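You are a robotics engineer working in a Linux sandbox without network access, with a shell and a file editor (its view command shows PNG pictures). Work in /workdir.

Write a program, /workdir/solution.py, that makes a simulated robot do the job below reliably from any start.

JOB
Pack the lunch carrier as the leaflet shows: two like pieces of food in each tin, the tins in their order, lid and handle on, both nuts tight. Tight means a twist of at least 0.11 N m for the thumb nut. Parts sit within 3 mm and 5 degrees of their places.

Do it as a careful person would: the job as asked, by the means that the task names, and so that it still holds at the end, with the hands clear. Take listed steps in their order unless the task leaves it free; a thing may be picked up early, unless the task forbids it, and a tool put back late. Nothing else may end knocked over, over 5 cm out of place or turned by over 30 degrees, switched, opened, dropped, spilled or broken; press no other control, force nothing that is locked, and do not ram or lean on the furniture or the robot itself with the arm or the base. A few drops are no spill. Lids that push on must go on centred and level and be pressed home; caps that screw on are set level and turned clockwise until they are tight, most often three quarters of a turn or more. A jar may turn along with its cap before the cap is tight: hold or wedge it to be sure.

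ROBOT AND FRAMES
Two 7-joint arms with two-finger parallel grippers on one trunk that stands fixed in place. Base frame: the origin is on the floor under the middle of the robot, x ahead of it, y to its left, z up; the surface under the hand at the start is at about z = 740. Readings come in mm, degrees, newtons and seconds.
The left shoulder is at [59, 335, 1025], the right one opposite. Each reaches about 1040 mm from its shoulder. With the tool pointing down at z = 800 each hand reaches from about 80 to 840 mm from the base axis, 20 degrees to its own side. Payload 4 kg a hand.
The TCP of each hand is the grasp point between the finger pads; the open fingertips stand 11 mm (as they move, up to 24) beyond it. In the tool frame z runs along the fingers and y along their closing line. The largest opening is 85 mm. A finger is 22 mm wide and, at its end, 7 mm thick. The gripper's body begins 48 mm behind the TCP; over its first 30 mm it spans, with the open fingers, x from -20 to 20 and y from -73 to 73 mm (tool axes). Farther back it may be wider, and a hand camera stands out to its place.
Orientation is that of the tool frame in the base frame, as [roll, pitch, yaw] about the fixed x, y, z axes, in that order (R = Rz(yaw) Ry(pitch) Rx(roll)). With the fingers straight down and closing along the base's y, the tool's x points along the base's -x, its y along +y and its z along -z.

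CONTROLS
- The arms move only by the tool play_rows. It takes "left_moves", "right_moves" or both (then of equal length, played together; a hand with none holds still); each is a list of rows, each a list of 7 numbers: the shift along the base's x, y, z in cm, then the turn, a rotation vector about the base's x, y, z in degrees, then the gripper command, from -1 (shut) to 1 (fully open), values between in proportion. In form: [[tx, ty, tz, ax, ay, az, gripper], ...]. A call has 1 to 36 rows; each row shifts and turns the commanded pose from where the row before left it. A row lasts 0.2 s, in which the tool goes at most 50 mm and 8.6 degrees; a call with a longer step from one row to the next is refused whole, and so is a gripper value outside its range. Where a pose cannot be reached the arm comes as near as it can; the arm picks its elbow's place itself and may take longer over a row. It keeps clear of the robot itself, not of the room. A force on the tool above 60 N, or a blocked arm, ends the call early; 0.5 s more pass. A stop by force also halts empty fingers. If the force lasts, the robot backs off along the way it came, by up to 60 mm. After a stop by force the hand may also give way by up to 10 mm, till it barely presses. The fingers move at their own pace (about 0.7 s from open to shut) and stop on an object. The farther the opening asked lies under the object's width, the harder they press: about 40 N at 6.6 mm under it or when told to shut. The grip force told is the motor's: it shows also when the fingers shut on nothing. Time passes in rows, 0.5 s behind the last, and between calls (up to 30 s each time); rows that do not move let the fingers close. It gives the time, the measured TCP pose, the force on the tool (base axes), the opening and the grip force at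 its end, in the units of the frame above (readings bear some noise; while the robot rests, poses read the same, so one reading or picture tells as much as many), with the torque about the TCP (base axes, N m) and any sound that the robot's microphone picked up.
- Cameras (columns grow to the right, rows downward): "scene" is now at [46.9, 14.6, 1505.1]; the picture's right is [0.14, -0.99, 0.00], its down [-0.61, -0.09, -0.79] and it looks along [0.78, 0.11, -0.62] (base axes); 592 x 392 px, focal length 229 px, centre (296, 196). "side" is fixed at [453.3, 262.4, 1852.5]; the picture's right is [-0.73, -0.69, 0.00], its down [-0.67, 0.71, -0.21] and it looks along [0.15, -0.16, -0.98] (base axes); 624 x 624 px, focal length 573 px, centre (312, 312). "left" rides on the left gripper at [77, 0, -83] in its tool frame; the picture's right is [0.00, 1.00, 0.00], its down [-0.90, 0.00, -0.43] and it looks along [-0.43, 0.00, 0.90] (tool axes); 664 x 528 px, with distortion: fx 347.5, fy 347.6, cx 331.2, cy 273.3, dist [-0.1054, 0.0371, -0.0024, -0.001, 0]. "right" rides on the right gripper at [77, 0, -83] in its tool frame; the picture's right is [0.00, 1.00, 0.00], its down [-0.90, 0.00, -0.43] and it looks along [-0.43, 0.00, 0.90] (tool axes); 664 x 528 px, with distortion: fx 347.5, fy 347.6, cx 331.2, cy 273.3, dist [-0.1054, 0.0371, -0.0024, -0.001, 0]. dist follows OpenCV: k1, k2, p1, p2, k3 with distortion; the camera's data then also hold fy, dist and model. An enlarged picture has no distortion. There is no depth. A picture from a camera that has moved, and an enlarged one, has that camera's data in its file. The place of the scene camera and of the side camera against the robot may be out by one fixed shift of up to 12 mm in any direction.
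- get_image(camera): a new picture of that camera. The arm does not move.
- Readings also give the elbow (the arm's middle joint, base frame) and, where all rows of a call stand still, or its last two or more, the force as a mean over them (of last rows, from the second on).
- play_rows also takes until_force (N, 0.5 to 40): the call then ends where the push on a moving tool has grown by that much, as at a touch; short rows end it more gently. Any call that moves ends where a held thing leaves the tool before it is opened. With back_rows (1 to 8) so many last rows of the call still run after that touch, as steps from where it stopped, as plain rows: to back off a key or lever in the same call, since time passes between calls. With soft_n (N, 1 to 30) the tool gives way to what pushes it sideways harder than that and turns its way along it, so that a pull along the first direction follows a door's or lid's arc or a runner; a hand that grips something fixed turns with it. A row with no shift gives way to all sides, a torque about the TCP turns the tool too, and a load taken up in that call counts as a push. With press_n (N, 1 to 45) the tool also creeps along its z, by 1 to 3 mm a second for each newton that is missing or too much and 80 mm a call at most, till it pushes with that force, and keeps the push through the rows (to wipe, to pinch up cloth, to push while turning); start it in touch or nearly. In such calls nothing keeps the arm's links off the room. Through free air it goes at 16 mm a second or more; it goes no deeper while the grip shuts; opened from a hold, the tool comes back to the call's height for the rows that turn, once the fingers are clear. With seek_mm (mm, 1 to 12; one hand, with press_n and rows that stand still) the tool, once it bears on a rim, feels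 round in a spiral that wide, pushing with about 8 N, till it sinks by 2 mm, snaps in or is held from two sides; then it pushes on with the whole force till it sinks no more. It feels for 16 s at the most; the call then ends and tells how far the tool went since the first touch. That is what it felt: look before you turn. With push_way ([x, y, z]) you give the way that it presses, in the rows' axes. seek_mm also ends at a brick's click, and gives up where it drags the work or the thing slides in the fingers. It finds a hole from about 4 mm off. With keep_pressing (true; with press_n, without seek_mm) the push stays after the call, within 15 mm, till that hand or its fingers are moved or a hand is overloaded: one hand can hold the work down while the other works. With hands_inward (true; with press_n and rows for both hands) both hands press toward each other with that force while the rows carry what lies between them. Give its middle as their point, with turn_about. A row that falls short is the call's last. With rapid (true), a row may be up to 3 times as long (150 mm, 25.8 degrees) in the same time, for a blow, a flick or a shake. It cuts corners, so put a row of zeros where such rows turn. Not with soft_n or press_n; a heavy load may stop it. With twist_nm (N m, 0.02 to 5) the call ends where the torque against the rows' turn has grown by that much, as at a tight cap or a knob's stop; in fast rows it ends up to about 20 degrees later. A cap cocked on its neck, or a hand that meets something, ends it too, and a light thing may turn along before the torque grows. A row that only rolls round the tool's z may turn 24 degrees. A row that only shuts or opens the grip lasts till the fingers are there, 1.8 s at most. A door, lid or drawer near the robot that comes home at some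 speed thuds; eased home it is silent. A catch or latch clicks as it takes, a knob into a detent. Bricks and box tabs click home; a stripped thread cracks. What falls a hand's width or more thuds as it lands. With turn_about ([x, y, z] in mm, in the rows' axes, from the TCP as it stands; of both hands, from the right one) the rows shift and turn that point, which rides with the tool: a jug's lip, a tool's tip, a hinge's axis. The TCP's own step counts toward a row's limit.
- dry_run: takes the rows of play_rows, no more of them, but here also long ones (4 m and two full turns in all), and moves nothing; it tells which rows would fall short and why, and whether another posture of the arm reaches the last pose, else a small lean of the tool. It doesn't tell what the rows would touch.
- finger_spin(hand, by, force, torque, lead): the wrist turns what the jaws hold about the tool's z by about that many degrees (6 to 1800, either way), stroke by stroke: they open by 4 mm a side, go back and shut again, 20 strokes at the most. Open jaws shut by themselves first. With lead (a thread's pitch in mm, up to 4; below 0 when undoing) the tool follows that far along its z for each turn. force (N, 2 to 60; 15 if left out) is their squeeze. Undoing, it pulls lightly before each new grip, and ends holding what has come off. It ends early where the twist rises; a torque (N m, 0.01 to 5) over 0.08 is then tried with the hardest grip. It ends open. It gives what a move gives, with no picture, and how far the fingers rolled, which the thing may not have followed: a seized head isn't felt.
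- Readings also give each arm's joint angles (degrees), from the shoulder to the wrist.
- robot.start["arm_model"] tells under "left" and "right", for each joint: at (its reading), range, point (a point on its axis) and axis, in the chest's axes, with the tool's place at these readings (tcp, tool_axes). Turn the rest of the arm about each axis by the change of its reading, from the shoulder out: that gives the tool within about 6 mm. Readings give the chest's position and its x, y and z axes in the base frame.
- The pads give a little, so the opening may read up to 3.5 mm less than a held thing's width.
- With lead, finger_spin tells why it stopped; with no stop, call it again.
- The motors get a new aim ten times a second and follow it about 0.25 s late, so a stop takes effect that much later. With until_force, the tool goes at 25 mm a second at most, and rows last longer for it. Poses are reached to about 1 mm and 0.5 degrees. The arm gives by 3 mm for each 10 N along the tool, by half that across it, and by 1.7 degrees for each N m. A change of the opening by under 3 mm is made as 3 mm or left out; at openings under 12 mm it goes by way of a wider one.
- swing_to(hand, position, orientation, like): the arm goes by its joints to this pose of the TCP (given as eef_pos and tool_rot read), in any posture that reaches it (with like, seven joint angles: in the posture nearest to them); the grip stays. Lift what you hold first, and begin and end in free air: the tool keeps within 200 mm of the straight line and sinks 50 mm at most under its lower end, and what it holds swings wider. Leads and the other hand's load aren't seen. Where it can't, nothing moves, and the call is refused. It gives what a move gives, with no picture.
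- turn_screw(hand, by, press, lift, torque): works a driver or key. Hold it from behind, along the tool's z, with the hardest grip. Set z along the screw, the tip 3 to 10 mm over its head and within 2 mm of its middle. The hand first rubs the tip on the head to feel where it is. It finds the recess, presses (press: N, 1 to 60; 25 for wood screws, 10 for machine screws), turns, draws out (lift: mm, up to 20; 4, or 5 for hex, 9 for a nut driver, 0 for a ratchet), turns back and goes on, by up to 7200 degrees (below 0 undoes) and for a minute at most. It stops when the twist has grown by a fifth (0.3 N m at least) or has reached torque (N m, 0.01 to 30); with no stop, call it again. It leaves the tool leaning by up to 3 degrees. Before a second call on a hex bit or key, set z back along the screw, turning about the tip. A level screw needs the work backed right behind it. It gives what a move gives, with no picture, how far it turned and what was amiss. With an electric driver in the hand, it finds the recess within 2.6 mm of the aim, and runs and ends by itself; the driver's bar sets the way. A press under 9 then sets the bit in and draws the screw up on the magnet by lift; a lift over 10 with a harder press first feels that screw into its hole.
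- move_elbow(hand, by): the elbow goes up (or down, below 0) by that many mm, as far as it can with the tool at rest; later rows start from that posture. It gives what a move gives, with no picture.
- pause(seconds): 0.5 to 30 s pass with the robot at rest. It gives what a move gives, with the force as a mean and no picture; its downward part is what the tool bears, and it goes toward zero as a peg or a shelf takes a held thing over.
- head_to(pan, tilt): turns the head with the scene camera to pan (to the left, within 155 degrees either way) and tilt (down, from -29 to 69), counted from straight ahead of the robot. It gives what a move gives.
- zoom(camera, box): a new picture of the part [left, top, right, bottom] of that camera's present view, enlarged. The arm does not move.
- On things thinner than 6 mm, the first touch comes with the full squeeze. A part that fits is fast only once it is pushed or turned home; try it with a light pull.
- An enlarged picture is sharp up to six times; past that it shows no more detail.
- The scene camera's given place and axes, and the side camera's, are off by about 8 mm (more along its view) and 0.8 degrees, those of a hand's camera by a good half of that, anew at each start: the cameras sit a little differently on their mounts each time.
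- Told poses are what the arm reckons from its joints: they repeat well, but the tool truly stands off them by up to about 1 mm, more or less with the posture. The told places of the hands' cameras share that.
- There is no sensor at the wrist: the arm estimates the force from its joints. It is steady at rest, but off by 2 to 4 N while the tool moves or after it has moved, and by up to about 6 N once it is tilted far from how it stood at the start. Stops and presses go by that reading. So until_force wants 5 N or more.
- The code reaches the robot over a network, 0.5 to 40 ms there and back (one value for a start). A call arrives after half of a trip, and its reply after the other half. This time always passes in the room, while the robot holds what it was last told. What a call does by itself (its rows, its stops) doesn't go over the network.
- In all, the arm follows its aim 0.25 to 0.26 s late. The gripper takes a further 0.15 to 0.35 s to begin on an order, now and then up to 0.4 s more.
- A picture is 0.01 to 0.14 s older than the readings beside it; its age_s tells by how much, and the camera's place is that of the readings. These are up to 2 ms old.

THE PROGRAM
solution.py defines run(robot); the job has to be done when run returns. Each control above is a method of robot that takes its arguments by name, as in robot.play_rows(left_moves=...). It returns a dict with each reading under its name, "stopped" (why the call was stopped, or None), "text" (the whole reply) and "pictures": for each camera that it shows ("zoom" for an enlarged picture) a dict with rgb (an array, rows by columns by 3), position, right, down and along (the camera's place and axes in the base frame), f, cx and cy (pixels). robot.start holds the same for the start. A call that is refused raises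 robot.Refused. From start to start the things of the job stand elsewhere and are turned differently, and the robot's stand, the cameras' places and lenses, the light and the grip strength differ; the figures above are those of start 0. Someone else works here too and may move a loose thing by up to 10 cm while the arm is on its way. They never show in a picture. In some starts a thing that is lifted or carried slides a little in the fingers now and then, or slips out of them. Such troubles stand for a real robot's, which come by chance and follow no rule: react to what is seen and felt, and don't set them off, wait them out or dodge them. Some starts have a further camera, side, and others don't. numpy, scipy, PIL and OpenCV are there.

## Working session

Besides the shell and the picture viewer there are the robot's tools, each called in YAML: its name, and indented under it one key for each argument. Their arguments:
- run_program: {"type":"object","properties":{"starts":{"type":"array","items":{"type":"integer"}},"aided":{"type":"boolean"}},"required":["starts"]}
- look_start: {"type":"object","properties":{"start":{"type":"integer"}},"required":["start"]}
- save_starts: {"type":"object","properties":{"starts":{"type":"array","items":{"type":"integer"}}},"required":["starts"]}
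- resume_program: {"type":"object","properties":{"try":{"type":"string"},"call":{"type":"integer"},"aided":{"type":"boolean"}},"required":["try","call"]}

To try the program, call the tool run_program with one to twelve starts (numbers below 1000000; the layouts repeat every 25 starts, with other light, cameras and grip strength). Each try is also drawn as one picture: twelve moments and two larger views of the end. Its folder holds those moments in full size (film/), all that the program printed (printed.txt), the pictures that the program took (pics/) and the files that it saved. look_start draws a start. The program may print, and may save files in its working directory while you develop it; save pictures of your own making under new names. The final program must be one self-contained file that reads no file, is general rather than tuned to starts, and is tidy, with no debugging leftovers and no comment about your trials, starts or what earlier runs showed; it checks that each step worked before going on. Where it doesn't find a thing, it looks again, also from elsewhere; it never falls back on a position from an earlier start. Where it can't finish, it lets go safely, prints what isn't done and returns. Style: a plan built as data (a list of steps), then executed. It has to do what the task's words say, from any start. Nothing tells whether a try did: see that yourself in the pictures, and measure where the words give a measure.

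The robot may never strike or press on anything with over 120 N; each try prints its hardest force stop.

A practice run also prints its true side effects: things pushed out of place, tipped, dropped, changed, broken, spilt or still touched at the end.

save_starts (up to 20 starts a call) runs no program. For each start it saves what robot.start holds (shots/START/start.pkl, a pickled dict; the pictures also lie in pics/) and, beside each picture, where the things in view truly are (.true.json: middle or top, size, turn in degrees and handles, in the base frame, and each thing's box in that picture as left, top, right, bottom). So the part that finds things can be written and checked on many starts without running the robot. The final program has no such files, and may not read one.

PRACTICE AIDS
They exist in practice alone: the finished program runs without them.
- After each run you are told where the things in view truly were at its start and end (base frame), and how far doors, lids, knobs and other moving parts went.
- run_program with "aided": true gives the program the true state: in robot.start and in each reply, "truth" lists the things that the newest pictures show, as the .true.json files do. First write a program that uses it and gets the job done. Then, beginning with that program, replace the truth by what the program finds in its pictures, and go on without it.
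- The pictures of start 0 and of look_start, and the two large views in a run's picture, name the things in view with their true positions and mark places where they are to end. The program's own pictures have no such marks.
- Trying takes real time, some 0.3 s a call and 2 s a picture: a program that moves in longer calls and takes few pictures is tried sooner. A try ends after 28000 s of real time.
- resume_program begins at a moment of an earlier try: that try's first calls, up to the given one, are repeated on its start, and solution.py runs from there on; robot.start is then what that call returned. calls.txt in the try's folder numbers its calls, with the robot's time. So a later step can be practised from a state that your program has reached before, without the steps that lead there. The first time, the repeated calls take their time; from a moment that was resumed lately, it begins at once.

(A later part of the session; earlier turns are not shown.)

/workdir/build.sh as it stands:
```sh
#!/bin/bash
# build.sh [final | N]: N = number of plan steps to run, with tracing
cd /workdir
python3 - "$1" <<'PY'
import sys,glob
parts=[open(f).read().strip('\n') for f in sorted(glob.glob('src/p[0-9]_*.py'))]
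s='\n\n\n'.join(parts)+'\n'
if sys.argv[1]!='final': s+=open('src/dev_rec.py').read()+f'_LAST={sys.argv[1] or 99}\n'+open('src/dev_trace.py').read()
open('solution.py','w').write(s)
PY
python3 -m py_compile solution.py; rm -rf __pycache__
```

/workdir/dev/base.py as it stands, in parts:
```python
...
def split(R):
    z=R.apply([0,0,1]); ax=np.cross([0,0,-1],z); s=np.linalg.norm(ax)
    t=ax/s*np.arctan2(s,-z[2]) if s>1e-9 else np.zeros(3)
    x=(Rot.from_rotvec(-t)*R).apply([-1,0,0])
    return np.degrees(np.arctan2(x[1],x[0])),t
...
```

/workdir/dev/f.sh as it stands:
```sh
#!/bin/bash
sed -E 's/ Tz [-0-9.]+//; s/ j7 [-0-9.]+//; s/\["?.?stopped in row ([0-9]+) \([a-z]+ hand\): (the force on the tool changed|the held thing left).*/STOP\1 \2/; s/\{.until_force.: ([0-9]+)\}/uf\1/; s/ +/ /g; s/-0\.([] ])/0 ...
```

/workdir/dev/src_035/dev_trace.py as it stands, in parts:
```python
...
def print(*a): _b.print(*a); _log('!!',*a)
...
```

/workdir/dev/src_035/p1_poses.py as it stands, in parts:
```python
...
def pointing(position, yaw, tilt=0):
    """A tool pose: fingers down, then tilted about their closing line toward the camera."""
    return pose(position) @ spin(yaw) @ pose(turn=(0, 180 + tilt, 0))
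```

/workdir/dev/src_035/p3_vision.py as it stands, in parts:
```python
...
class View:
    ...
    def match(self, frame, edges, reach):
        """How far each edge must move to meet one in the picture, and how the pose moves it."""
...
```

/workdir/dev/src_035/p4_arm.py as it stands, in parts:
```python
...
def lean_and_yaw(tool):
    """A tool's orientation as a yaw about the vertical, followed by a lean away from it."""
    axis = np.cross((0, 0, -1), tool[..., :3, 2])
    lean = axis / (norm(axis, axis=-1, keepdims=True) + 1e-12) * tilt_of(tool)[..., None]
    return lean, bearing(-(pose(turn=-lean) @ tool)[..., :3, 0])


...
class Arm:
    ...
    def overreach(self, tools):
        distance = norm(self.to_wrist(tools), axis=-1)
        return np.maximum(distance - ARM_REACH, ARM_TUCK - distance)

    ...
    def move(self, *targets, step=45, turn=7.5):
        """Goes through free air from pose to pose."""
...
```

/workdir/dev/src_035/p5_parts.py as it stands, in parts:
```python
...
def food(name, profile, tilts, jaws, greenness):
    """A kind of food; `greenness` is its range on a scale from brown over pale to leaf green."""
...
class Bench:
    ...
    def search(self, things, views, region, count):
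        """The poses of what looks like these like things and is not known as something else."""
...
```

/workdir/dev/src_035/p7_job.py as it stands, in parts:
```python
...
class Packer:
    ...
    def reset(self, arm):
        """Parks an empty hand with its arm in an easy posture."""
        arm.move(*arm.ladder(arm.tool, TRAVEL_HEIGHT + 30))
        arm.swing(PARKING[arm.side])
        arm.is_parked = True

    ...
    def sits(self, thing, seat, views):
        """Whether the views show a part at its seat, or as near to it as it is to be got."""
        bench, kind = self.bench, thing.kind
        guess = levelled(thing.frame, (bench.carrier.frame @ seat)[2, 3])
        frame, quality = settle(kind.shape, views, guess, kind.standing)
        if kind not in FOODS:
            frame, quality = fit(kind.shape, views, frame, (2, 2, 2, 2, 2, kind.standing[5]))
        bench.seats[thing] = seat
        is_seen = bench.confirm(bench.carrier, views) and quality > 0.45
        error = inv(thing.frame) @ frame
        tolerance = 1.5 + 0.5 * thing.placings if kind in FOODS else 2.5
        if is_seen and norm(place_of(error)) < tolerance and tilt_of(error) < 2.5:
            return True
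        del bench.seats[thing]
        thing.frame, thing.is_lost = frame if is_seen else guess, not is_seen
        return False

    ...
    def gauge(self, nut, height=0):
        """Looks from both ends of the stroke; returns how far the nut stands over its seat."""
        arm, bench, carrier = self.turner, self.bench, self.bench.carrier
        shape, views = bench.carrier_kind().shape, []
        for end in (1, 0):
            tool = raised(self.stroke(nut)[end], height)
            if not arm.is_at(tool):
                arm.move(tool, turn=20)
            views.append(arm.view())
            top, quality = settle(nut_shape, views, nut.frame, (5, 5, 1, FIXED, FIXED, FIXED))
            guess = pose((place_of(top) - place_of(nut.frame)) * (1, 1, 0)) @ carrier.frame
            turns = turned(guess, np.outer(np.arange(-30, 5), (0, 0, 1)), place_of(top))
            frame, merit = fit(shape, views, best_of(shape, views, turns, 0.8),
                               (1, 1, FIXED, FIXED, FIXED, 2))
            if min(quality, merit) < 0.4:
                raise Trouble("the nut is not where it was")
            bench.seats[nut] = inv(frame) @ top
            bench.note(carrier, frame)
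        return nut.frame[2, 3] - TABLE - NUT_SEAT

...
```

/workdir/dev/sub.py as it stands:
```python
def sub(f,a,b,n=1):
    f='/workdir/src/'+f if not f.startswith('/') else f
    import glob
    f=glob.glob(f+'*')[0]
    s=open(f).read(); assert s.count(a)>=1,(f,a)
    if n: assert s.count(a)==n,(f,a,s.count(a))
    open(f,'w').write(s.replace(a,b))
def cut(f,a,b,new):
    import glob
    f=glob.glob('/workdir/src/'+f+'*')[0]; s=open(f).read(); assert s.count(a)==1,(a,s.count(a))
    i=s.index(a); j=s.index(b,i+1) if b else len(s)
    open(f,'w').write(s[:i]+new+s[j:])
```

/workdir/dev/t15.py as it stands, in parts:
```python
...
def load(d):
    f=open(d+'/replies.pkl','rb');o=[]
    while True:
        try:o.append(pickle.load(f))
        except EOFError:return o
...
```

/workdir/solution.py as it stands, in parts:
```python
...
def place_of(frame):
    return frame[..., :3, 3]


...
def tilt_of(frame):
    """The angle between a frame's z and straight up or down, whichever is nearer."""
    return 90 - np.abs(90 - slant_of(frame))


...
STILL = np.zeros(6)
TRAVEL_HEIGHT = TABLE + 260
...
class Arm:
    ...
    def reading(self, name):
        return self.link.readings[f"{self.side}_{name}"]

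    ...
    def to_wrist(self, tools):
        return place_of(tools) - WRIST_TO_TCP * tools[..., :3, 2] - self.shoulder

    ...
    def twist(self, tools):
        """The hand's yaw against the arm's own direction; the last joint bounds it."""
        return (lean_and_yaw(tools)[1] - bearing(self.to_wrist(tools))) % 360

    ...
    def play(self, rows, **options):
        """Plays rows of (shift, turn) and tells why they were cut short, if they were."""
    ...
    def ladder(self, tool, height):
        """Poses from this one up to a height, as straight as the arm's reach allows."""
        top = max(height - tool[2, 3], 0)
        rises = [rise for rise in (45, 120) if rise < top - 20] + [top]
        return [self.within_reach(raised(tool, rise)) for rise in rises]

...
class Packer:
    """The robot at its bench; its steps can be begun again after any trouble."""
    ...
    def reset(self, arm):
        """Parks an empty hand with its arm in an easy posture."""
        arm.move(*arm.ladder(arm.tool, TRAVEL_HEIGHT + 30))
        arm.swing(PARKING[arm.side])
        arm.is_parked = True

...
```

```bash
cd /workdir && ./build.sh final && cat >> solution.py <<'EOF'

def run(robot):
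    np.set_printoptions(precision=1, suppress=True, linewidth=200)
    p = Packer(robot); arm = p.turner; arm.opening = 42
    def st(tag): print(tag, place_of(arm.tool), arm.reading("tool_rot"), 'tilt', round(tilt_of(arm.tool)), 'tw', round(arm.twist(arm.tool) - 180), 'wr', round(norm(arm.to_wrist(arm.tool))), arm.reading("joint angles"), arm.reading("elbow"))
    st('at')
    print([j['range'] for j in robot.start['arm_model']['left']['joints']] if 'arm_model' in robot.start else '')
    L = arm.ladder(arm.tool, TRAVEL_HEIGHT + 30); print([place_of(l) for l in L])
    rows = arm.rows(L, 45, 7.5)
    print(robot.dry_run(left_moves=[[*(float(mm) / 10 for mm in r[:3]), *map(float, r[3:]), 0] for r in rows])['text'][:900])
    for i in range(3):
        arm.play([*arm.rows(L if i == 0 else L[-1:], 45, 7.5), STILL]); st(i)
    print(arm.link.readings['text'][:500])
EOF
python3 -c "
import pickle; s=pickle.load(open('/workdir/shots/0/start.pkl','rb')); m=s['arm_model']['left']; print(type(m), m.keys() if isinstance(m,dict) else ''); print([j['range'] for j in m['joints']] if 'joints' in m else m)" | cut -c1-600
```

```text
<class 'dict'> dict_keys(['at', 'range', 'point', 'axis', 'slides', 'tcp', 'tool_axes'])
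{'at': [-9.71, 22.15, -29.43, 91.07, 11.37, 69.73, 158.19], 'range': [[-175.0, 175.0], [-126.0, 126.0], [-175.0, 175.0], [2.0, 145.0], [-175.0, 175.0], [-117.0, 117.0], [-175.0, 175.0]], 'point': [[60.0, 330.0, -128.4], [59.1, 335.3, 0.0], [136.2, 355.0, 194.9], [212.4, 362.4, 390.9], [392.1, 283.6, 320.0], [484.3, 246.5, 283.4], [484.3, 246.2, 116.0]], 'axis': [[0.0, 0.0, -1.0], [-0.1687, 0.9857, 0.0], [0.3716, 0.0636, 0.9262], [0.3016, 0.9353, -0.1852], [0.8709, -0.3493, -0.3456], [0.3722, 0.9282, -0.0002], [0.0008, -0.0006, -1.0]], 'slides': [False, False, False, False, False, False, False]
```

resume_program:
  try: "035_start95"
  call: 396

```text
start 95: the program crashed; ended at 593 s after 0 calls; force stops 0; side effects: none; picture: runs/036_start95/film.png
truly, at the start (base frame, mm): carrier frame middle [565.0, 177.0, 813.0], turned -153.0 degrees; green tin middle [521.0, 417.0, 760.0], turned 69.0 degrees; stuffed vine leaf middle [530.0, -227.0, 755.0], turned -7.0 degrees; stuffed vine leaf middle [590.0, -74.0, 755.0], turned 33.0 degrees; red tin middle [802.0, 617.0, 760.0], turned -29.0 degrees; kibbeh dome middle [521.0, -78.0, 757.0], turned -87.0 degrees; kibbeh dome middle [595.0, -148.0, 757.0], turned 73.0 degrees; yellow tin middle [737.0, 433.0, 760.0], turned 9.0 degrees; semolina biscuit middle [525.0, -153.0, 755.0], turned -47.0 degrees; semolina biscuit middle [599.0, -223.0, 755.0], turned 113.0 degrees; carrier lid middle [764.0, 45.0, 754.0], turned -102.0 degrees; carrier handle middle [808.0, -207.0, 771.0], turned 13.0 degrees; thumb nut middle [737.0, 227.0, 748.0], turned 30.0 degrees; thumb nut middle [707.0, 315.0, 748.0], turned -36.0 degrees; blue platter middle [560.0, -151.0, 746.0], turned -87.0 degrees
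truly, at the end (base frame, mm): carrier frame middle [546.0, 153.0, 813.0], turned -112.0 degrees; green tin middle [545.0, 152.0, 767.0], turned 68.0 degrees; stuffed vine leaf middle [572.0, 141.0, 762.0], turned 3.0 degrees; stuffed vine leaf middle [518.0, 163.0, 762.0], turned 41.0 degrees; red tin middle [545.0, 153.0, 807.0], turned 68.0 degrees; kibbeh dome middle [517.0, 164.0, 804.0], turned -79.0 degrees; kibbeh dome middle [573.0, 142.0, 804.0], turned 87.0 degrees; yellow tin middle [545.0, 152.0, 847.0], turned 68.0 degrees; semolina biscuit middle [519.0, 163.0, 842.0], turned -85.0 degrees; semolina biscuit middle [572.0, 140.0, 842.0], turned 46.0 degrees; carrier lid middle [545.0, 153.0, 875.0], turned -96.0 degrees; carrier handle middle [545.0, 152.0, 902.0], turned 69.0 degrees; thumb nut middle [737.0, 227.0, 748.0], turned 30.0 degrees; thumb nut middle [496.0, 274.0, 752.0], turned 121.0 degrees; blue platter middle [560.0, -151.0, 746.0], turned -87.0 degrees
at [515.6 285.6 766.3] [179.9, 45.4, 30.0] tilt 45 tw 24 wr 651 [-11.2, 70.9, -13.2, 55.7, -7.1, 95.0, -25.9] [449.1, 411.9, 1164.0]
Traceback (most recent call last):
  File "solution.py", line 2096, in run
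    print([j['range'] for j in robot.start['arm_model']['left']['joints']] if 'arm_model' in robot.start else '')
                               ~~~~~~~~~~~~~~~~~~~~~~~~~~~~~~~~^^^^^^^^^^
KeyError: 'joints'
```

```bash
cd /workdir && sed -i "/j\['range'\]/d" solution.py && tail -12 solution.py | cut -c1-150
```

```text
def run(robot):
    np.set_printoptions(precision=1, suppress=True, linewidth=200)
    p = Packer(robot); arm = p.turner; arm.opening = 42
    def st(tag): print(tag, place_of(arm.tool), arm.reading("tool_rot"), 'tilt', round(tilt_of(arm.tool)), 'tw', round(arm.twist(arm.tool) - 180), 'wr
    st('at')
    L = arm.ladder(arm.tool, TRAVEL_HEIGHT + 30); print([place_of(l) for l in L])
    rows = arm.rows(L, 45, 7.5)
    print(robot.dry_run(left_moves=[[*(float(mm) / 10 for mm in r[:3]), *map(float, r[3:]), 0] for r in rows])['text'][:900])
    for i in range(3):
        arm.play([*arm.rows(L if i == 0 else L[-1:], 45, 7.5), STILL]); st(i)
    print(arm.link.readings['text'][:500])
```

resume_program:
  try: "035_start95"
  call: 396

```text
start 95: the program ran to its end; ended at 598 s after 4 calls; force stops 0; side effects: none; picture: runs/037_start95/film.png
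truly, at the start (base frame, mm): carrier frame middle [565.0, 177.0, 813.0], turned -153.0 degrees; green tin middle [521.0, 417.0, 760.0], turned 69.0 degrees; stuffed vine leaf middle [530.0, -227.0, 755.0], turned -7.0 degrees; stuffed vine leaf middle [590.0, -74.0, 755.0], turned 33.0 degrees; red tin middle [802.0, 617.0, 760.0], turned -29.0 degrees; kibbeh dome middle [521.0, -78.0, 757.0], turned -87.0 degrees; kibbeh dome middle [595.0, -148.0, 757.0], turned 73.0 degrees; yellow tin middle [737.0, 433.0, 760.0], turned 9.0 degrees; semolina biscuit middle [525.0, -153.0, 755.0], turned -47.0 degrees; semolina biscuit middle [599.0, -223.0, 755.0], turned 113.0 degrees; carrier lid middle [764.0, 45.0, 754.0], turned -102.0 degrees; carrier handle middle [808.0, -207.0, 771.0], turned 13.0 degrees; thumb nut middle [737.0, 227.0, 748.0], turned 30.0 degrees; thumb nut middle [707.0, 315.0, 748.0], turned -36.0 degrees; blue platter middle [560.0, -151.0, 746.0], turned -87.0 degrees
truly, at the end (base frame, mm): carrier frame middle [546.0, 153.0, 813.0], turned -112.0 degrees; green tin middle [545.0, 152.0, 767.0], turned 68.0 degrees; red tin middle [545.0, 153.0, 807.0], turned 68.0 degrees; yellow tin middle [545.0, 152.0, 847.0], turned 68.0 degrees; carrier lid middle [545.0, 153.0, 875.0], turned -96.0 degrees; carrier handle middle [545.0, 152.0, 902.0], turned 69.0 degrees; thumb nut middle [737.0, 227.0, 748.0], turned 30.0 degrees; thumb nut middle [496.0, 274.0, 752.0], turned 121.0 degrees; blue platter middle [560.0, -151.0, 746.0], turned -87.0 degrees
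at [515.6 285.6 766.3] [179.9, 45.4, 30.0] tilt 45 tw 24 wr 651 [-11.2, 70.9, -13.2, 55.7, -7.1, 95.0, -25.9] [449.1, 411.9, 1164.0]
[array([515.6, 285.6, 811.3]), array([515.6, 285.6, 886.3]), array([ 515.6,  285.6, 1030. ])]
left hand would fall short: row 8 (row 8: joint 6 at its end (1 is at the shoulder); short by 36.0 mm and 0.0 degrees; no clear posture reaches the last pose from here; it does with the tool turned by [8.0, -13.0, 0.0] degrees about the base axes)
0 [515.6 286.8 994.6] [-180.0, 45.1, 30.5] tilt 45 tw 24 wr 675 [-18.8, 58.8, -39.6, 46.2, 2.9, 117.5, -45.1] [396.9, 452.0, 1246.2]
1 [515.7 286.7 998.3] [179.8, 44.7, 30.3] tilt 45 tw 24 wr 675 [-18.8, 58.3, -39.5, 46.3, 2.8, 117.4, -45.1] [395.1, 451.0, 1250.0]
2 [ 515.7  286.9 1000.1] [179.1, 44.8, 29.9] tilt 45 tw 24 wr 675 [-19.0, 58.2, -39.6, 46.3, 2.5, 117.5, -44.9] [394.0, 451.9, 1249.9]
time_s: 597.6
left_eef_pos: [515.7, 286.9, 1000.1]
left_tool_rot: [179.1, 44.8, 29.9]
left_force: [0.3, 0.5, -2.0]
left_torque: [-0.03, 0.14, -0.18]
left_finger_gap: 42.5
left_finger_force: 0.1
left_joint angles: [-19.0, 58.2, -39.6, 46.3, 2.5, 117.5, -44.9]
left_elbow: [394.0, 451.9, 1249.9]
left hand out of reach, approached as far as the arm can: row 1 (row 1: joint 6 at its end (1 is at the shoulder); short by 29.0 mm and 1.0 degrees)
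right_eef_pos: [449.9, -380.5, 1019.6]
right_tool_rot: [1
```

```bash
cd /workdir && export OMP_NUM_THREADS=1 && cat > /tmp/e.py <<'EOF'
exec(open('/workdir/dev/sub.py').read())
sub('p7','''        arm.move(*arm.ladder(arm.tool, TRAVEL_HEIGHT + 30))
''','''        *rungs, top = arm.ladder(arm.tool, TRAVEL_HEIGHT + 30)
        upright = pointing(place_of(top), lean_and_yaw(top)[1])  # a bent wrist may not get so high
        arm.move(*rungs, upright if arm.overreach(upright) < 0 else top)
''')
EOF
python3 /tmp/e.py; sed -n '800,822p' runs/035_start88/calls.txt | tr '\n' ';'; echo; ls runs/035_start88/pics | grep json | sort -n | tail -48 | tr '\n' ' '; grep -l REFUSED runs/0[23]*/log.txt | head; grep -h -B3 REFUSED runs/03*/log.txt | dev/f.sh 200 | head -30
```

```text
800 1051.7 s play_rows;801 1056.0 s play_rows;802 1056.0 s get_image;803 1058.5 s play_rows;804 1058.5 s get_image;805 1060.8 s play_rows;806 1060.8 s get_image;807 1063.0 s play_rows;808 1064.0 s play_rows;809 1065.8 s play_rows;810 1067.1 s play_rows;811 1068.5 s play_rows;812 1069.8 s play_rows;813 1071.1 s play_rows;814 1072.4 s play_rows;815 1074.2 s play_rows;816 1075.9 s play_rows;817 1077.6 s play_rows;818 1081.9 s swing_to;819 1087.6 s play_rows;820 1087.6 s get_image;821 1090.1 s play_rows;822 1090.1 s get_image;
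733_left.json 735_left.json 739_left.json 741_left.json 745_left.json 747_left.json 752_left.json 754_left.json 765_left.json 767_left.json 777_left.json 779_left.json 791_left.json 793_left.json 804_left.json 806_left.json 817_left.json 819_left.json 829_left.json 831_left.json 836_left.json 838_left.json 840_left.json 851_left.json 853_left.json 856_left.json 858_left.json 860_left.json 876_left.json 878_left.json 880_left.json 889_left.json 891_left.json 894_left.json 896_left.json 898_left.json 905_left.json 907_left.json 912_left.json 914_left.json 916_left.json 925_left.json 927_left.json 930_left.json 932_left.json 934_left.json 942_left.json 944_left.json 
```

```bash
cd /workdir && ./build.sh final && cat >> solution.py <<'EOF'

def run(robot):
    np.set_printoptions(precision=1, suppress=True, linewidth=200)
    p = Packer(robot); arm = p.turner; arm.opening = 42
    p.reset(arm); print('reset', place_of(arm.tool), arm.reading("joint angles"))
    for turn in (19, 12):
      for off, shift in ((0, 0), (0.3, 0), (0.6, 0), (1, 0), (1.5, 0), (2, 0), (3, 0), (5, 0), (0, 2), (0, 5), (0, 10), (0, 30)):
        try:
            arm.play([[shift, 0, 0, off, 0, turn], [-shift, 0, 0, -off, 0, -turn]]); print(turn, off, shift, 'ok', end='; ')
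        except Trouble as e: print(turn, off, shift, 'REFUSED', end='; ')
EOF
```

```text
(no output)
```

resume_program:
  try: "035_start95"
  call: 396

```text
start 95: the program ran to its end; ended at 615 s after 26 calls; force stops 0; side effects: none; picture: runs/038_start95/film.png
truly, at the start (base frame, mm): carrier frame middle [565.0, 177.0, 813.0], turned -153.0 degrees; green tin middle [521.0, 417.0, 760.0], turned 69.0 degrees; stuffed vine leaf middle [530.0, -227.0, 755.0], turned -7.0 degrees; stuffed vine leaf middle [590.0, -74.0, 755.0], turned 33.0 degrees; red tin middle [802.0, 617.0, 760.0], turned -29.0 degrees; kibbeh dome middle [521.0, -78.0, 757.0], turned -87.0 degrees; kibbeh dome middle [595.0, -148.0, 757.0], turned 73.0 degrees; yellow tin middle [737.0, 433.0, 760.0], turned 9.0 degrees; semolina biscuit middle [525.0, -153.0, 755.0], turned -47.0 degrees; semolina biscuit middle [599.0, -223.0, 755.0], turned 113.0 degrees; carrier lid middle [764.0, 45.0, 754.0], turned -102.0 degrees; carrier handle middle [808.0, -207.0, 771.0], turned 13.0 degrees; thumb nut middle [737.0, 227.0, 748.0], turned 30.0 degrees; thumb nut middle [707.0, 315.0, 748.0], turned -36.0 degrees; blue platter middle [560.0, -151.0, 746.0], turned -87.0 degrees
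truly, at the end (base frame, mm): carrier frame middle [546.0, 153.0, 813.0], turned -112.0 degrees; green tin middle [545.0, 152.0, 767.0], turned 68.0 degrees; red tin middle [545.0, 153.0, 807.0], turned 68.0 degrees; yellow tin middle [545.0, 152.0, 847.0], turned 68.0 degrees; carrier lid middle [545.0, 153.0, 875.0], turned -96.0 degrees; carrier handle middle [545.0, 152.0, 902.0], turned 69.0 degrees; thumb nut middle [737.0, 227.0, 748.0], turned 30.0 degrees; thumb nut middle [496.0, 274.0, 752.0], turned 121.0 degrees; blue platter middle [560.0, -151.0, 746.0], turned -87.0 degrees
reset [ 430.   480.4 1020.5] [-20.8, 13.9, 2.0, 95.3, -0.5, 70.7, 22.7]
19 0 0 ok; 19 0.3 0 ok; 19 0.6 0 ok; 19 1 0 ok; 19 1.5 0 ok; 19 2 0 ok; 19 3 0 ok; 19 5 0 REFUSED; 19 0 2 REFUSED; 19 0 5 REFUSED; 19 0 10 REFUSED; 19 0 30 REFUSED; 12 0 0 ok; 12 0.3 0 ok; 12 0.6 0 ok; 12 1 0 ok; 12 1.5 0 ok; 12 2 0 ok; 12 3 0 ok; 12 5 0 REFUSED; 12 0 2 REFUSED; 12 0 5 REFUSED; 12 0 10 REFUSED; 12 0 30 REFUSED;
```

```bash
cd /workdir && export OMP_NUM_THREADS=1 && cat > /tmp/e.py <<'EOF'
exec(open('/workdir/dev/sub.py').read())
sub('p7','''                arm.move(tool, turn=20)
''','''                arm.move(tool, step=1, turn=20)  # a row may only roll so fast if it hardly shifts
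''')
EOF
python3 /tmp/e.py; ./build.sh final; awk '/== pack the kibbeh/{c++} c==1' runs/034_start78/log.txt | dev/f.sh 190 | head -34; python3 dev/judge.py 034; python3 dev/judge.py 033
```

```text
== pack the kibbeh #174 t274.4 cpu26
 #175 l 275.9 n2 [ 597.6 203.7 1000.8] [-179.4 0.1 -95.7] [-0.7 -0.5 -0.2] g 20.1 0.1 
 #176 l 279.8 n14 [601.4 -5.6 999.4] [179.7 0.2 -30.5] [0. 1. 0.7] g 55.9 0.0 
 follow <lambd v1 q0.99 [582.1 6.1 744. ] y-0.0 t0.0 d[-0.7 0.6 0 ][0 0 0.] | err [ 1.1 -0.9 0.5] yaw 79.0 ttilt 0
 follow <lambd v1 q0.98 [664.2 -54.7 744. ] y-0.0 t0.0 d[ 0.1 -0.4 0 ][ 0 0 0.] | err [ 1.2 -0.7 0.5] yaw -81.0 ttilt 0
 follow <lambd v1 q0.90 [595.4 -67.4 744. ] y-0.0 t0.0 d[ 0.1 -0.2 0 ][0. 0 0.] | err [ 1.4 -0.4 0 ] yaw 39.0 ttilt 0
 follow <lambd v1 q0.89 [ 678. -128.5 744. ] y-0.0 t0.0 d[-0.1 -0.6 0 ][ 0 0 0.] | err [ 1. -0.5 0 ] yaw 59.0 ttilt 0
 #178 l 282.6 n11 [582.1 6.7 813.8] [-179.9 -0.1 -29.7] [0.7 0.4 0.3] g 55.9 0.0 
 approach <lambd v1 q0.90 [581.2 7. 744. ] y150.0 t0.0 d[-0.3 -0.4 0 ][ 0 0 0] | err [0.2 0 0.5] yaw 49.0 ttilt 0
 approach <lambd v2 q0.94 [581.3 6.9 744. ] y150.0 t0.0 d[-0.2 0.1 0 ][0 0 0] | err [ 0.3 -0.1 0.5] yaw 49.0 ttilt 0
 #180 l 283.6 n2 [581.6 6.7 777. ] [179.8 0 -30.1] [-0.5 0.1 -0.4] g 55.9 0.2 
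 #181 l 285.8 n9 [581.8 6.5 763.8] [-179.9 0.3 -30.2] [0.2 1.8 1.2] g 55.9 0.1 uf5 STOP8 the force on the tool changed
 #182 l 286.7 n2 [580.7 6.7 767.2] [180. -0.4 -29.7] [-1. 0.4 -0.6] g 55.9 0.1 
 #183 l 288.2 n2 [580.8 7.5 767.6] [-179.9 -0.5 -29.7] [-1.1 -0.3 0.3] g 40.7 9.1 
 #184 l 288.9 n1 [580.8 7.5 767.6] [-179.9 -0.5 -29.7] [-0.9 -0.2 0.5] g 40.7 9.2 
 #185 l 289.6 n1 [580.8 7.5 767.6] [-179.9 -0.5 -29.7] [-0.8 -0.2 0.5] g 40.7 9.7 
 #186 l 290.4 n1 [580.8 7.5 767.6] [-179.9 -0.5 -29.7] [-0.8 -0.3 0.5] g 40.7 9.5 
 #187 l 291.7 n4 [580.8 7.5 792.6] [180. -0.5 -29.7] [-0.6 0.1 -0.4] g 40.7 9.5 
 look <lambd v1 q0.86 [581.5 7.1 769.1] y150.0 t0.1 d[0. 0 0.1][0 0 0.] | err [ 0.5 0.1 -0.4] yaw 49.0 ttilt 0
 look <lambd v1 q0.87 [581.5 7.1 769.5] y150.0 t0.1 d[ 0 0. -0.5][0 0 0.] | err [ 0.5 0.1 0 ] yaw 49.0 ttilt 0
 #189 l 295.2 n14 [569.7 209.2 927.4] [180. -0.3 -10.9] [-0.5 1.8 0.2] g 40.7 9.3 
 look <lambd v1 q0.75 [570.4 209. 903.8] y168.8 t0.2 d[0. 0 0.][0 0 0.] | err [ 0.4 0 -0.7] yaw 49.8 ttilt 0
 look <lambd v1 q0.78 [570.4 209. 904. ] y168.8 t0.2 d[0 0 -0.8][ 0 0 0] | err [ 0.4 0 -0.5] yaw 49.8 ttilt 0
 follow shape v1 q0.77 [599.2 203.9 739.8] y79.1 t0.0 d[ 0.2 -0.4 0.1][0 0 0.1] | err [ 0.2 0.9 -0.2] yaw 0.1 ttilt 0
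 follow nut_sh v1 q0.97 [596.1 369.4 740. ] y-180.0 t0.0 d[ 0.1 -0.1 0 ][0 0 0] | err [ 1.1 -0.6 0 ] yaw 7.0 ttilt 0
 follow nut_sh v1 q0.93 [716.1 310.2 740. ] y180.0 t0.0 d[-0.1 -0.1 0 ][0 0 0] | err [1.1 0.2 0 ] yaw 68.0 ttilt 0
 #191 l 297.5 n8 [569.3 209.2 857.1] [-179.8 -0.5 -10.4] [-0.2 0.9 0.9] g 40.7 9.5 
 look <lambd v1 q0.74 [570.1 209.1 833.7] y169.3 t0.1 d[ 0 0. 0][0 0 0.] | err [0.1 0.1 0.2] yaw 49.3 ttilt 0
 look <lambd v1 q0.79 [570.1 209.1 834. ] y169.3 t0.1 d[ 0 0. -0.7][0 0 0.] | err [0. 0.1 0.5] yaw 49.3 ttilt 0
 aim shape v2 q0.77 [598.9 204.1 739.8] y79.1 t0.0 d[ 0.1 0.3 0 ][0 0 0.] | err [-0.1 1.1 -0.2] yaw 0.1 ttilt 0
 aim shape v2 q0.77 [598.9 204.1 739.8] y79.1 t0.0 d[ 0 0 0][0 0 0.] | err [-0.1 1.1 -0.2] yaw 0.1 ttilt 0
 #193 l 298.7 n2 [570. 209.7 849.8] [-179.8 -0.5 -10.4] [-0.7 0.3 1.3] g 40.7 8.9 
 #194 l 301.0 n9 [570. 209.9 814.7] [-179.8 -0.5 -10.9] [-1.1 0.2 0.4] g 40.7 9.3 uf6 
 #195 l 302.3 n2 [570. 209.9 814.7] [-179.8 -0.5 -10.9] [-1.1 0.3 0.1] g 50.2 0.1 
034_start74  g1.2 v1.3 v2.5 r0.0 k0.7 k0.5 y1.4 b1.7 b1.8 l1.4 h1.0 n0.7 n0.3
034_start75  g1.4 v0.2 v1.2 r1.2 k2.1 k1.9 y1.0 b1.8 b0.5 l0.0 h1.0 n0.4 n0.3
034_start76  g1.0 v0.7 v1.5 r0.0 k0.6 k1.5 y1.0 b0.7 b1.5 l0.0 h1.4 n0.4 n0.3
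034_start77  g1.4 v0.8 v0.8 r1.0 k1.2 k1.5 y0.5 b0.8 b1.8 l0.0 h1.4 n1.2 n0.7
034_start78  g1.1 v1.1 v1.4 r0.5 k1.0 k0.6 y1.0 b1.0 b0.6 l1.4 h0.8 n0.4 n0.2
034_start79  g2.2 v1.6 v2.0 r1.4 k0.2 k2.0 y1.0 b0.9 b0.8 l1.0 h1.0 n0.8 n1.0
034_start80  g1.4 v2.0 v0.4 r0.0 k0.4 k1.0 y1.4 b1.0 b0.4 l1.0 h1.4 n0.8 n0.7
034_start81  g1.4 v1.1 v1.2 r1.0 k1.1 k1.4 y0.9 b1.4 b0.1 l0.2 h1.0 n0.4 n0.6
034_start82  g1.0 v1.1 v1.3 r1.0 k2.0 k2.3 y1.4 b2.2 b1.6 l1.4 h1.0 n0.4 n0.6
034_start83  g1.0 v1.8 v1.5 r1.0 k0.5 k1.8 y0.0 b1.1 b0.5 l1.4 h0.0 n0.6 n0.8
034_start84  g1.0 v1.4 v0.9 r1.4 k0.9 k0.5 y0.0 b0.5 b0.6 l0.0 h1.0 n0.3 n0.3
034_start85  g1.0 v1.5 v0.9 r1.0 k1.6 k0.9 y1.0 b0.9 b0.9 l2.0 h1.0 n0.3 n1.0
033_start62  g1.0 v3.3* v8.1* r1.0 k11.0* k5.9* y1.4 b7.8* b5.9* l1.0 h1.4 n0.5 n0.6
033_start63  g1.4 v0.4 v1.0 r0.0 k0.6 k0.6 y1.0 b0.7 b1.9 l1.0 h1.0 n0.7 n0.1
033_start64  g1.0 v1.1 v0.4 r1.0 k0.4 k0.8 y1.4 b1.7 b1.9 l1.0 h1.0 n0.6 n0.3
033_start65  g1.0 v1.0 v0.1 r1.0 k1.3 k1.0 y0.0 b1.0 b0.1 l1.0 h1.4 n0.3 n0.7
033_start66  g1.0 v1.0 v2.1 r0.0 k1.3 k1.2 y0.0 b0.9 b0.2 l1.0 h1.4 n0.2 n0.3
033_start67  g1.0 v2.2 v2.1 r1.0 k5.9* k1.2 y2.0/t5* b6.3/t5* b8.3/t5*
033_start68  g1.0 v1.2 v0.9 r1.0 k1.7 k1.6 y1.8 b3.0* b1.9 l2.2 h1.6 n0.2 n0.8
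033_start69  g1.1 v1.4 v1.6 r0.1 k1.9 k1.6 y0.0 b2.3 b2.4 l0.9 h0.9 n0.8 n0.1
033_start70  g1.0 v1.2 v0.2 r0.0 k2.1 k0.2 y1.4 b2.2 b1.1 l1.4 h1.0 n1.0 n0.5
033_start71  g1.0 v1.9 v1.5 r1.4 k1.9 k1.9 y1.0 b0.9 b2.3 l2.0 h1.1 n0.6 n0.7
033_start72  g1.4 v8.3* v16.2* r1.0 k22.8* k21.1* y1.4 b7.4* b18.4* l2.8* h6.1/t7* n0.7 n2.0
033_start73  g0.0 v0.2 v1.4 r1.0 k1.2 k1.8 y1.0 b1.8 b1.4 l1.0 h2.0/t2 n0.2 n4.2/t56*
```

```bash
cd /workdir && cat > dev/t60.py <<'EOF'
import re,glob,numpy as np
np.set_printoptions(precision=2,suppress=True,linewidth=200)
num=lambda s:np.array([float(x) for x in re.findall(r'-?\d+\.?\d*',s)])
def P(l):
    m=re.search(r'q[-\d.]+ \[([^\]]*)\] y([-\d.]+).*err \[([^\]]*)\]',l); return (num(m[1]),float(m[2]),num(m[3])) if m else None
rows=[]
for f in sorted(glob.glob('/workdir/runs/03[234]*/log.txt')):
    L=open(f).read().split('\n'); step=''; held=None; aimc=None; tool=None; food=None
    for l in L:
        if l.startswith('=='): step=l.split()[3] if len(l.split())>3 else ''
        if step not in('vine','kibbeh','biscuit'): continue
        s=l.strip()
        if s.startswith('look') and P(l): held=P(l)
        if s.startswith('aim') and P(l): aimc=P(l); hover=None; tools=[]
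        m=re.match(r'#\d+ ([lr]) [\d.]+ n\d+ \[([^\]]*)\] \[([^\]]*)\]',s)
        if m: tool=(num(m[2]),num(m[3])); 
        if m and aimc: tools.append(tool)
        if s.startswith('inspect <lam') and P(l): food=P(l)
        if s.startswith('inspect shape') and P(l) and food and aimc:
            c=P(l); a=np.radians(c[1]); R=np.array([[np.cos(a),np.sin(a)],[-np.sin(a),np.cos(a)]])
            loc=R@(food[0]-c[0])[:2]; sg=np.sign(loc[1]); e=loc-(0,29*sg)
            tl=R@((food[0]-food[2])-(c[0]-c[2]))[:2]-(0,29*sg)
            ty=np.radians(tools[1][1][2]); T=np.array([[np.cos(ty),np.sin(ty)],[-np.sin(ty),np.cos(ty)]])
            a0=np.radians(aimc[1]); goal=aimc[0][:2]+29*sg*np.array([-np.sin(a0),np.cos(a0)])
            rows.append((step,e*(1,sg),tl*(1,sg),T@R.T@e,T@(food[0][:2]-goal),T@(c[0]-aimc[0])[:2],T@c[2][:2],T@food[2][:2],T@held[2][:2])); aimc=None
for k in ('vine','kibbeh','biscuit'):
    r=[x for x in rows if x[0]==k and np.abs(x[1]).max()<4]; print(k,len(r),len([x for x in rows if x[0]==k]))
    for i,n in enumerate(('measured along/outward','true vs frame along/outward','measured in tool xy','landing-goal tool xy','carrier later-aim','carrier est err','food est err','held est err'),1):
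        v=np.array([x[i] for x in r]); print('  ',n.ljust(28),v.mean(0),v.std(0),'max',np.hypot(*v.T).max().round(1))
EOF
python3 dev/t60.py
```

```text
vine 72 72
   measured along/outward       [ 0.02 -0.19] [0.53 0.73] max 2.1
   true vs frame along/outward  [-0.36 -0.13] [0.86 0.95] max 3.0
   measured in tool xy          [0.2 0.1] [0.73 0.52] max 2.1
   landing-goal tool xy         [0.21 0.09] [0.74 0.5 ] max 2.0
   carrier later-aim            [ 0.01 -0.01] [0.17 0.16] max 0.6
   carrier est err              [-0.57 -0.23] [0.59 0.78] max 2.0
   food est err                 [-0.21  0.07] [0.56 0.54] max 1.7
   held est err                 [-0.26  0.01] [0.46 0.41] max 1.4
kibbeh 74 74
   measured along/outward       [ 0.03 -0.02] [0.45 0.83] max 4.0
   true vs frame along/outward  [-0.12  0.01] [0.84 1.05] max 4.9
   measured in tool xy          [-0.1   0.13] [0.83 0.43] max 4.0
   landing-goal tool xy         [-0.09  0.13] [0.81 0.43] max 3.8
   carrier later-aim            [ 0.01 -0.  ] [0.15 0.15] max 0.4
   carrier est err              [0.06 0.06] [0.52 0.72] max 1.5
   food est err                 [0.24 0.06] [0.42 0.48] max 1.3
   held est err                 [0.09 0.1 ] [0.77 0.5 ] max 4.7
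biscuit 71 71
   measured along/outward       [-0.09  0.02] [0.5  0.49] max 1.8
   true vs frame along/outward  [-0.08  0.  ] [0.78 0.7 ] max 2.3
   measured in tool xy          [ 0.18 -0.11] [0.45 0.49] max 1.8
   landing-goal tool xy         [ 0.21 -0.16] [0.45 0.56] max 2.6
   carrier later-aim            [ 0.03 -0.04] [0.17 0.24] max 1.4
   carrier est err              [ 0.07 -0.01] [0.57 0.61] max 1.6
   food est err                 [-0.07  0.04] [0.47 0.48] max 1.4
   held est err                 [-0.1  0.1] [0.48 0.47] max 1.3
```

```bash
cd /workdir && cat > /tmp/e.py <<'EOF'
exec(open('/workdir/dev/sub.py').read())
sub('p7','1.5 + 0.5 * thing.placings','1.2 + 0.4 * thing.placings')
EOF
python3 /tmp/e.py; ./build.sh final; cat dev/x_tight.py; ls dev/*.py | tail -30 | tr '\n' ' '
```

```text
def _probe(p):
    arm=p.turner; nut=p.nut_on(-1); p.reach_for(nut)
    def state(tag):
        arm.snap(); T=_R[0].truth; c=T['carrier frame'][0]; n=min(T['thumb nut'],key=lambda t:norm(place_of(arm.tool)-t['centre']))
        _log('XX',tag,'tool %.1f'%yaw_of(arm.tool),'carrier',c['yaw'],'rel',(n['yaw']-c['yaw'])%360,'g',arm.gap,arm.reading('finger_force'),[l for l in arm.link.readings['text'].split('\n') if 'sound' in l or 'crack' in l])
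    state('open'); arm.set_jaws(0); state('shut')
    for thr in (0.15,0.2,0.25,0.3,0.4):
        st=arm.play([[0,0,0,0,0,-3]]*4,twist_nm=thr); state(f'{thr} {bool(st)}')
    arm.set_jaws(33); p.finish()
PLAN.append(_step(Step('probe',_probe)))
dev/t3b.py dev/t4.py dev/t40.py dev/t41.py dev/t42.py dev/t43.py dev/t44.py dev/t45.py dev/t46.py dev/t47.py dev/t5.py dev/t50.py dev/t51.py dev/t52.py dev/t53.py dev/t54.py dev/t55.py dev/t6.py dev/t60.py dev/t7.py dev/t8.py dev/t9.py dev/x_fall.py dev/x_food.py dev/x_food2.py dev/x_food3.py dev/x_food4.py dev/x_mess.py dev/x_tight.py dev/xx.py 
```

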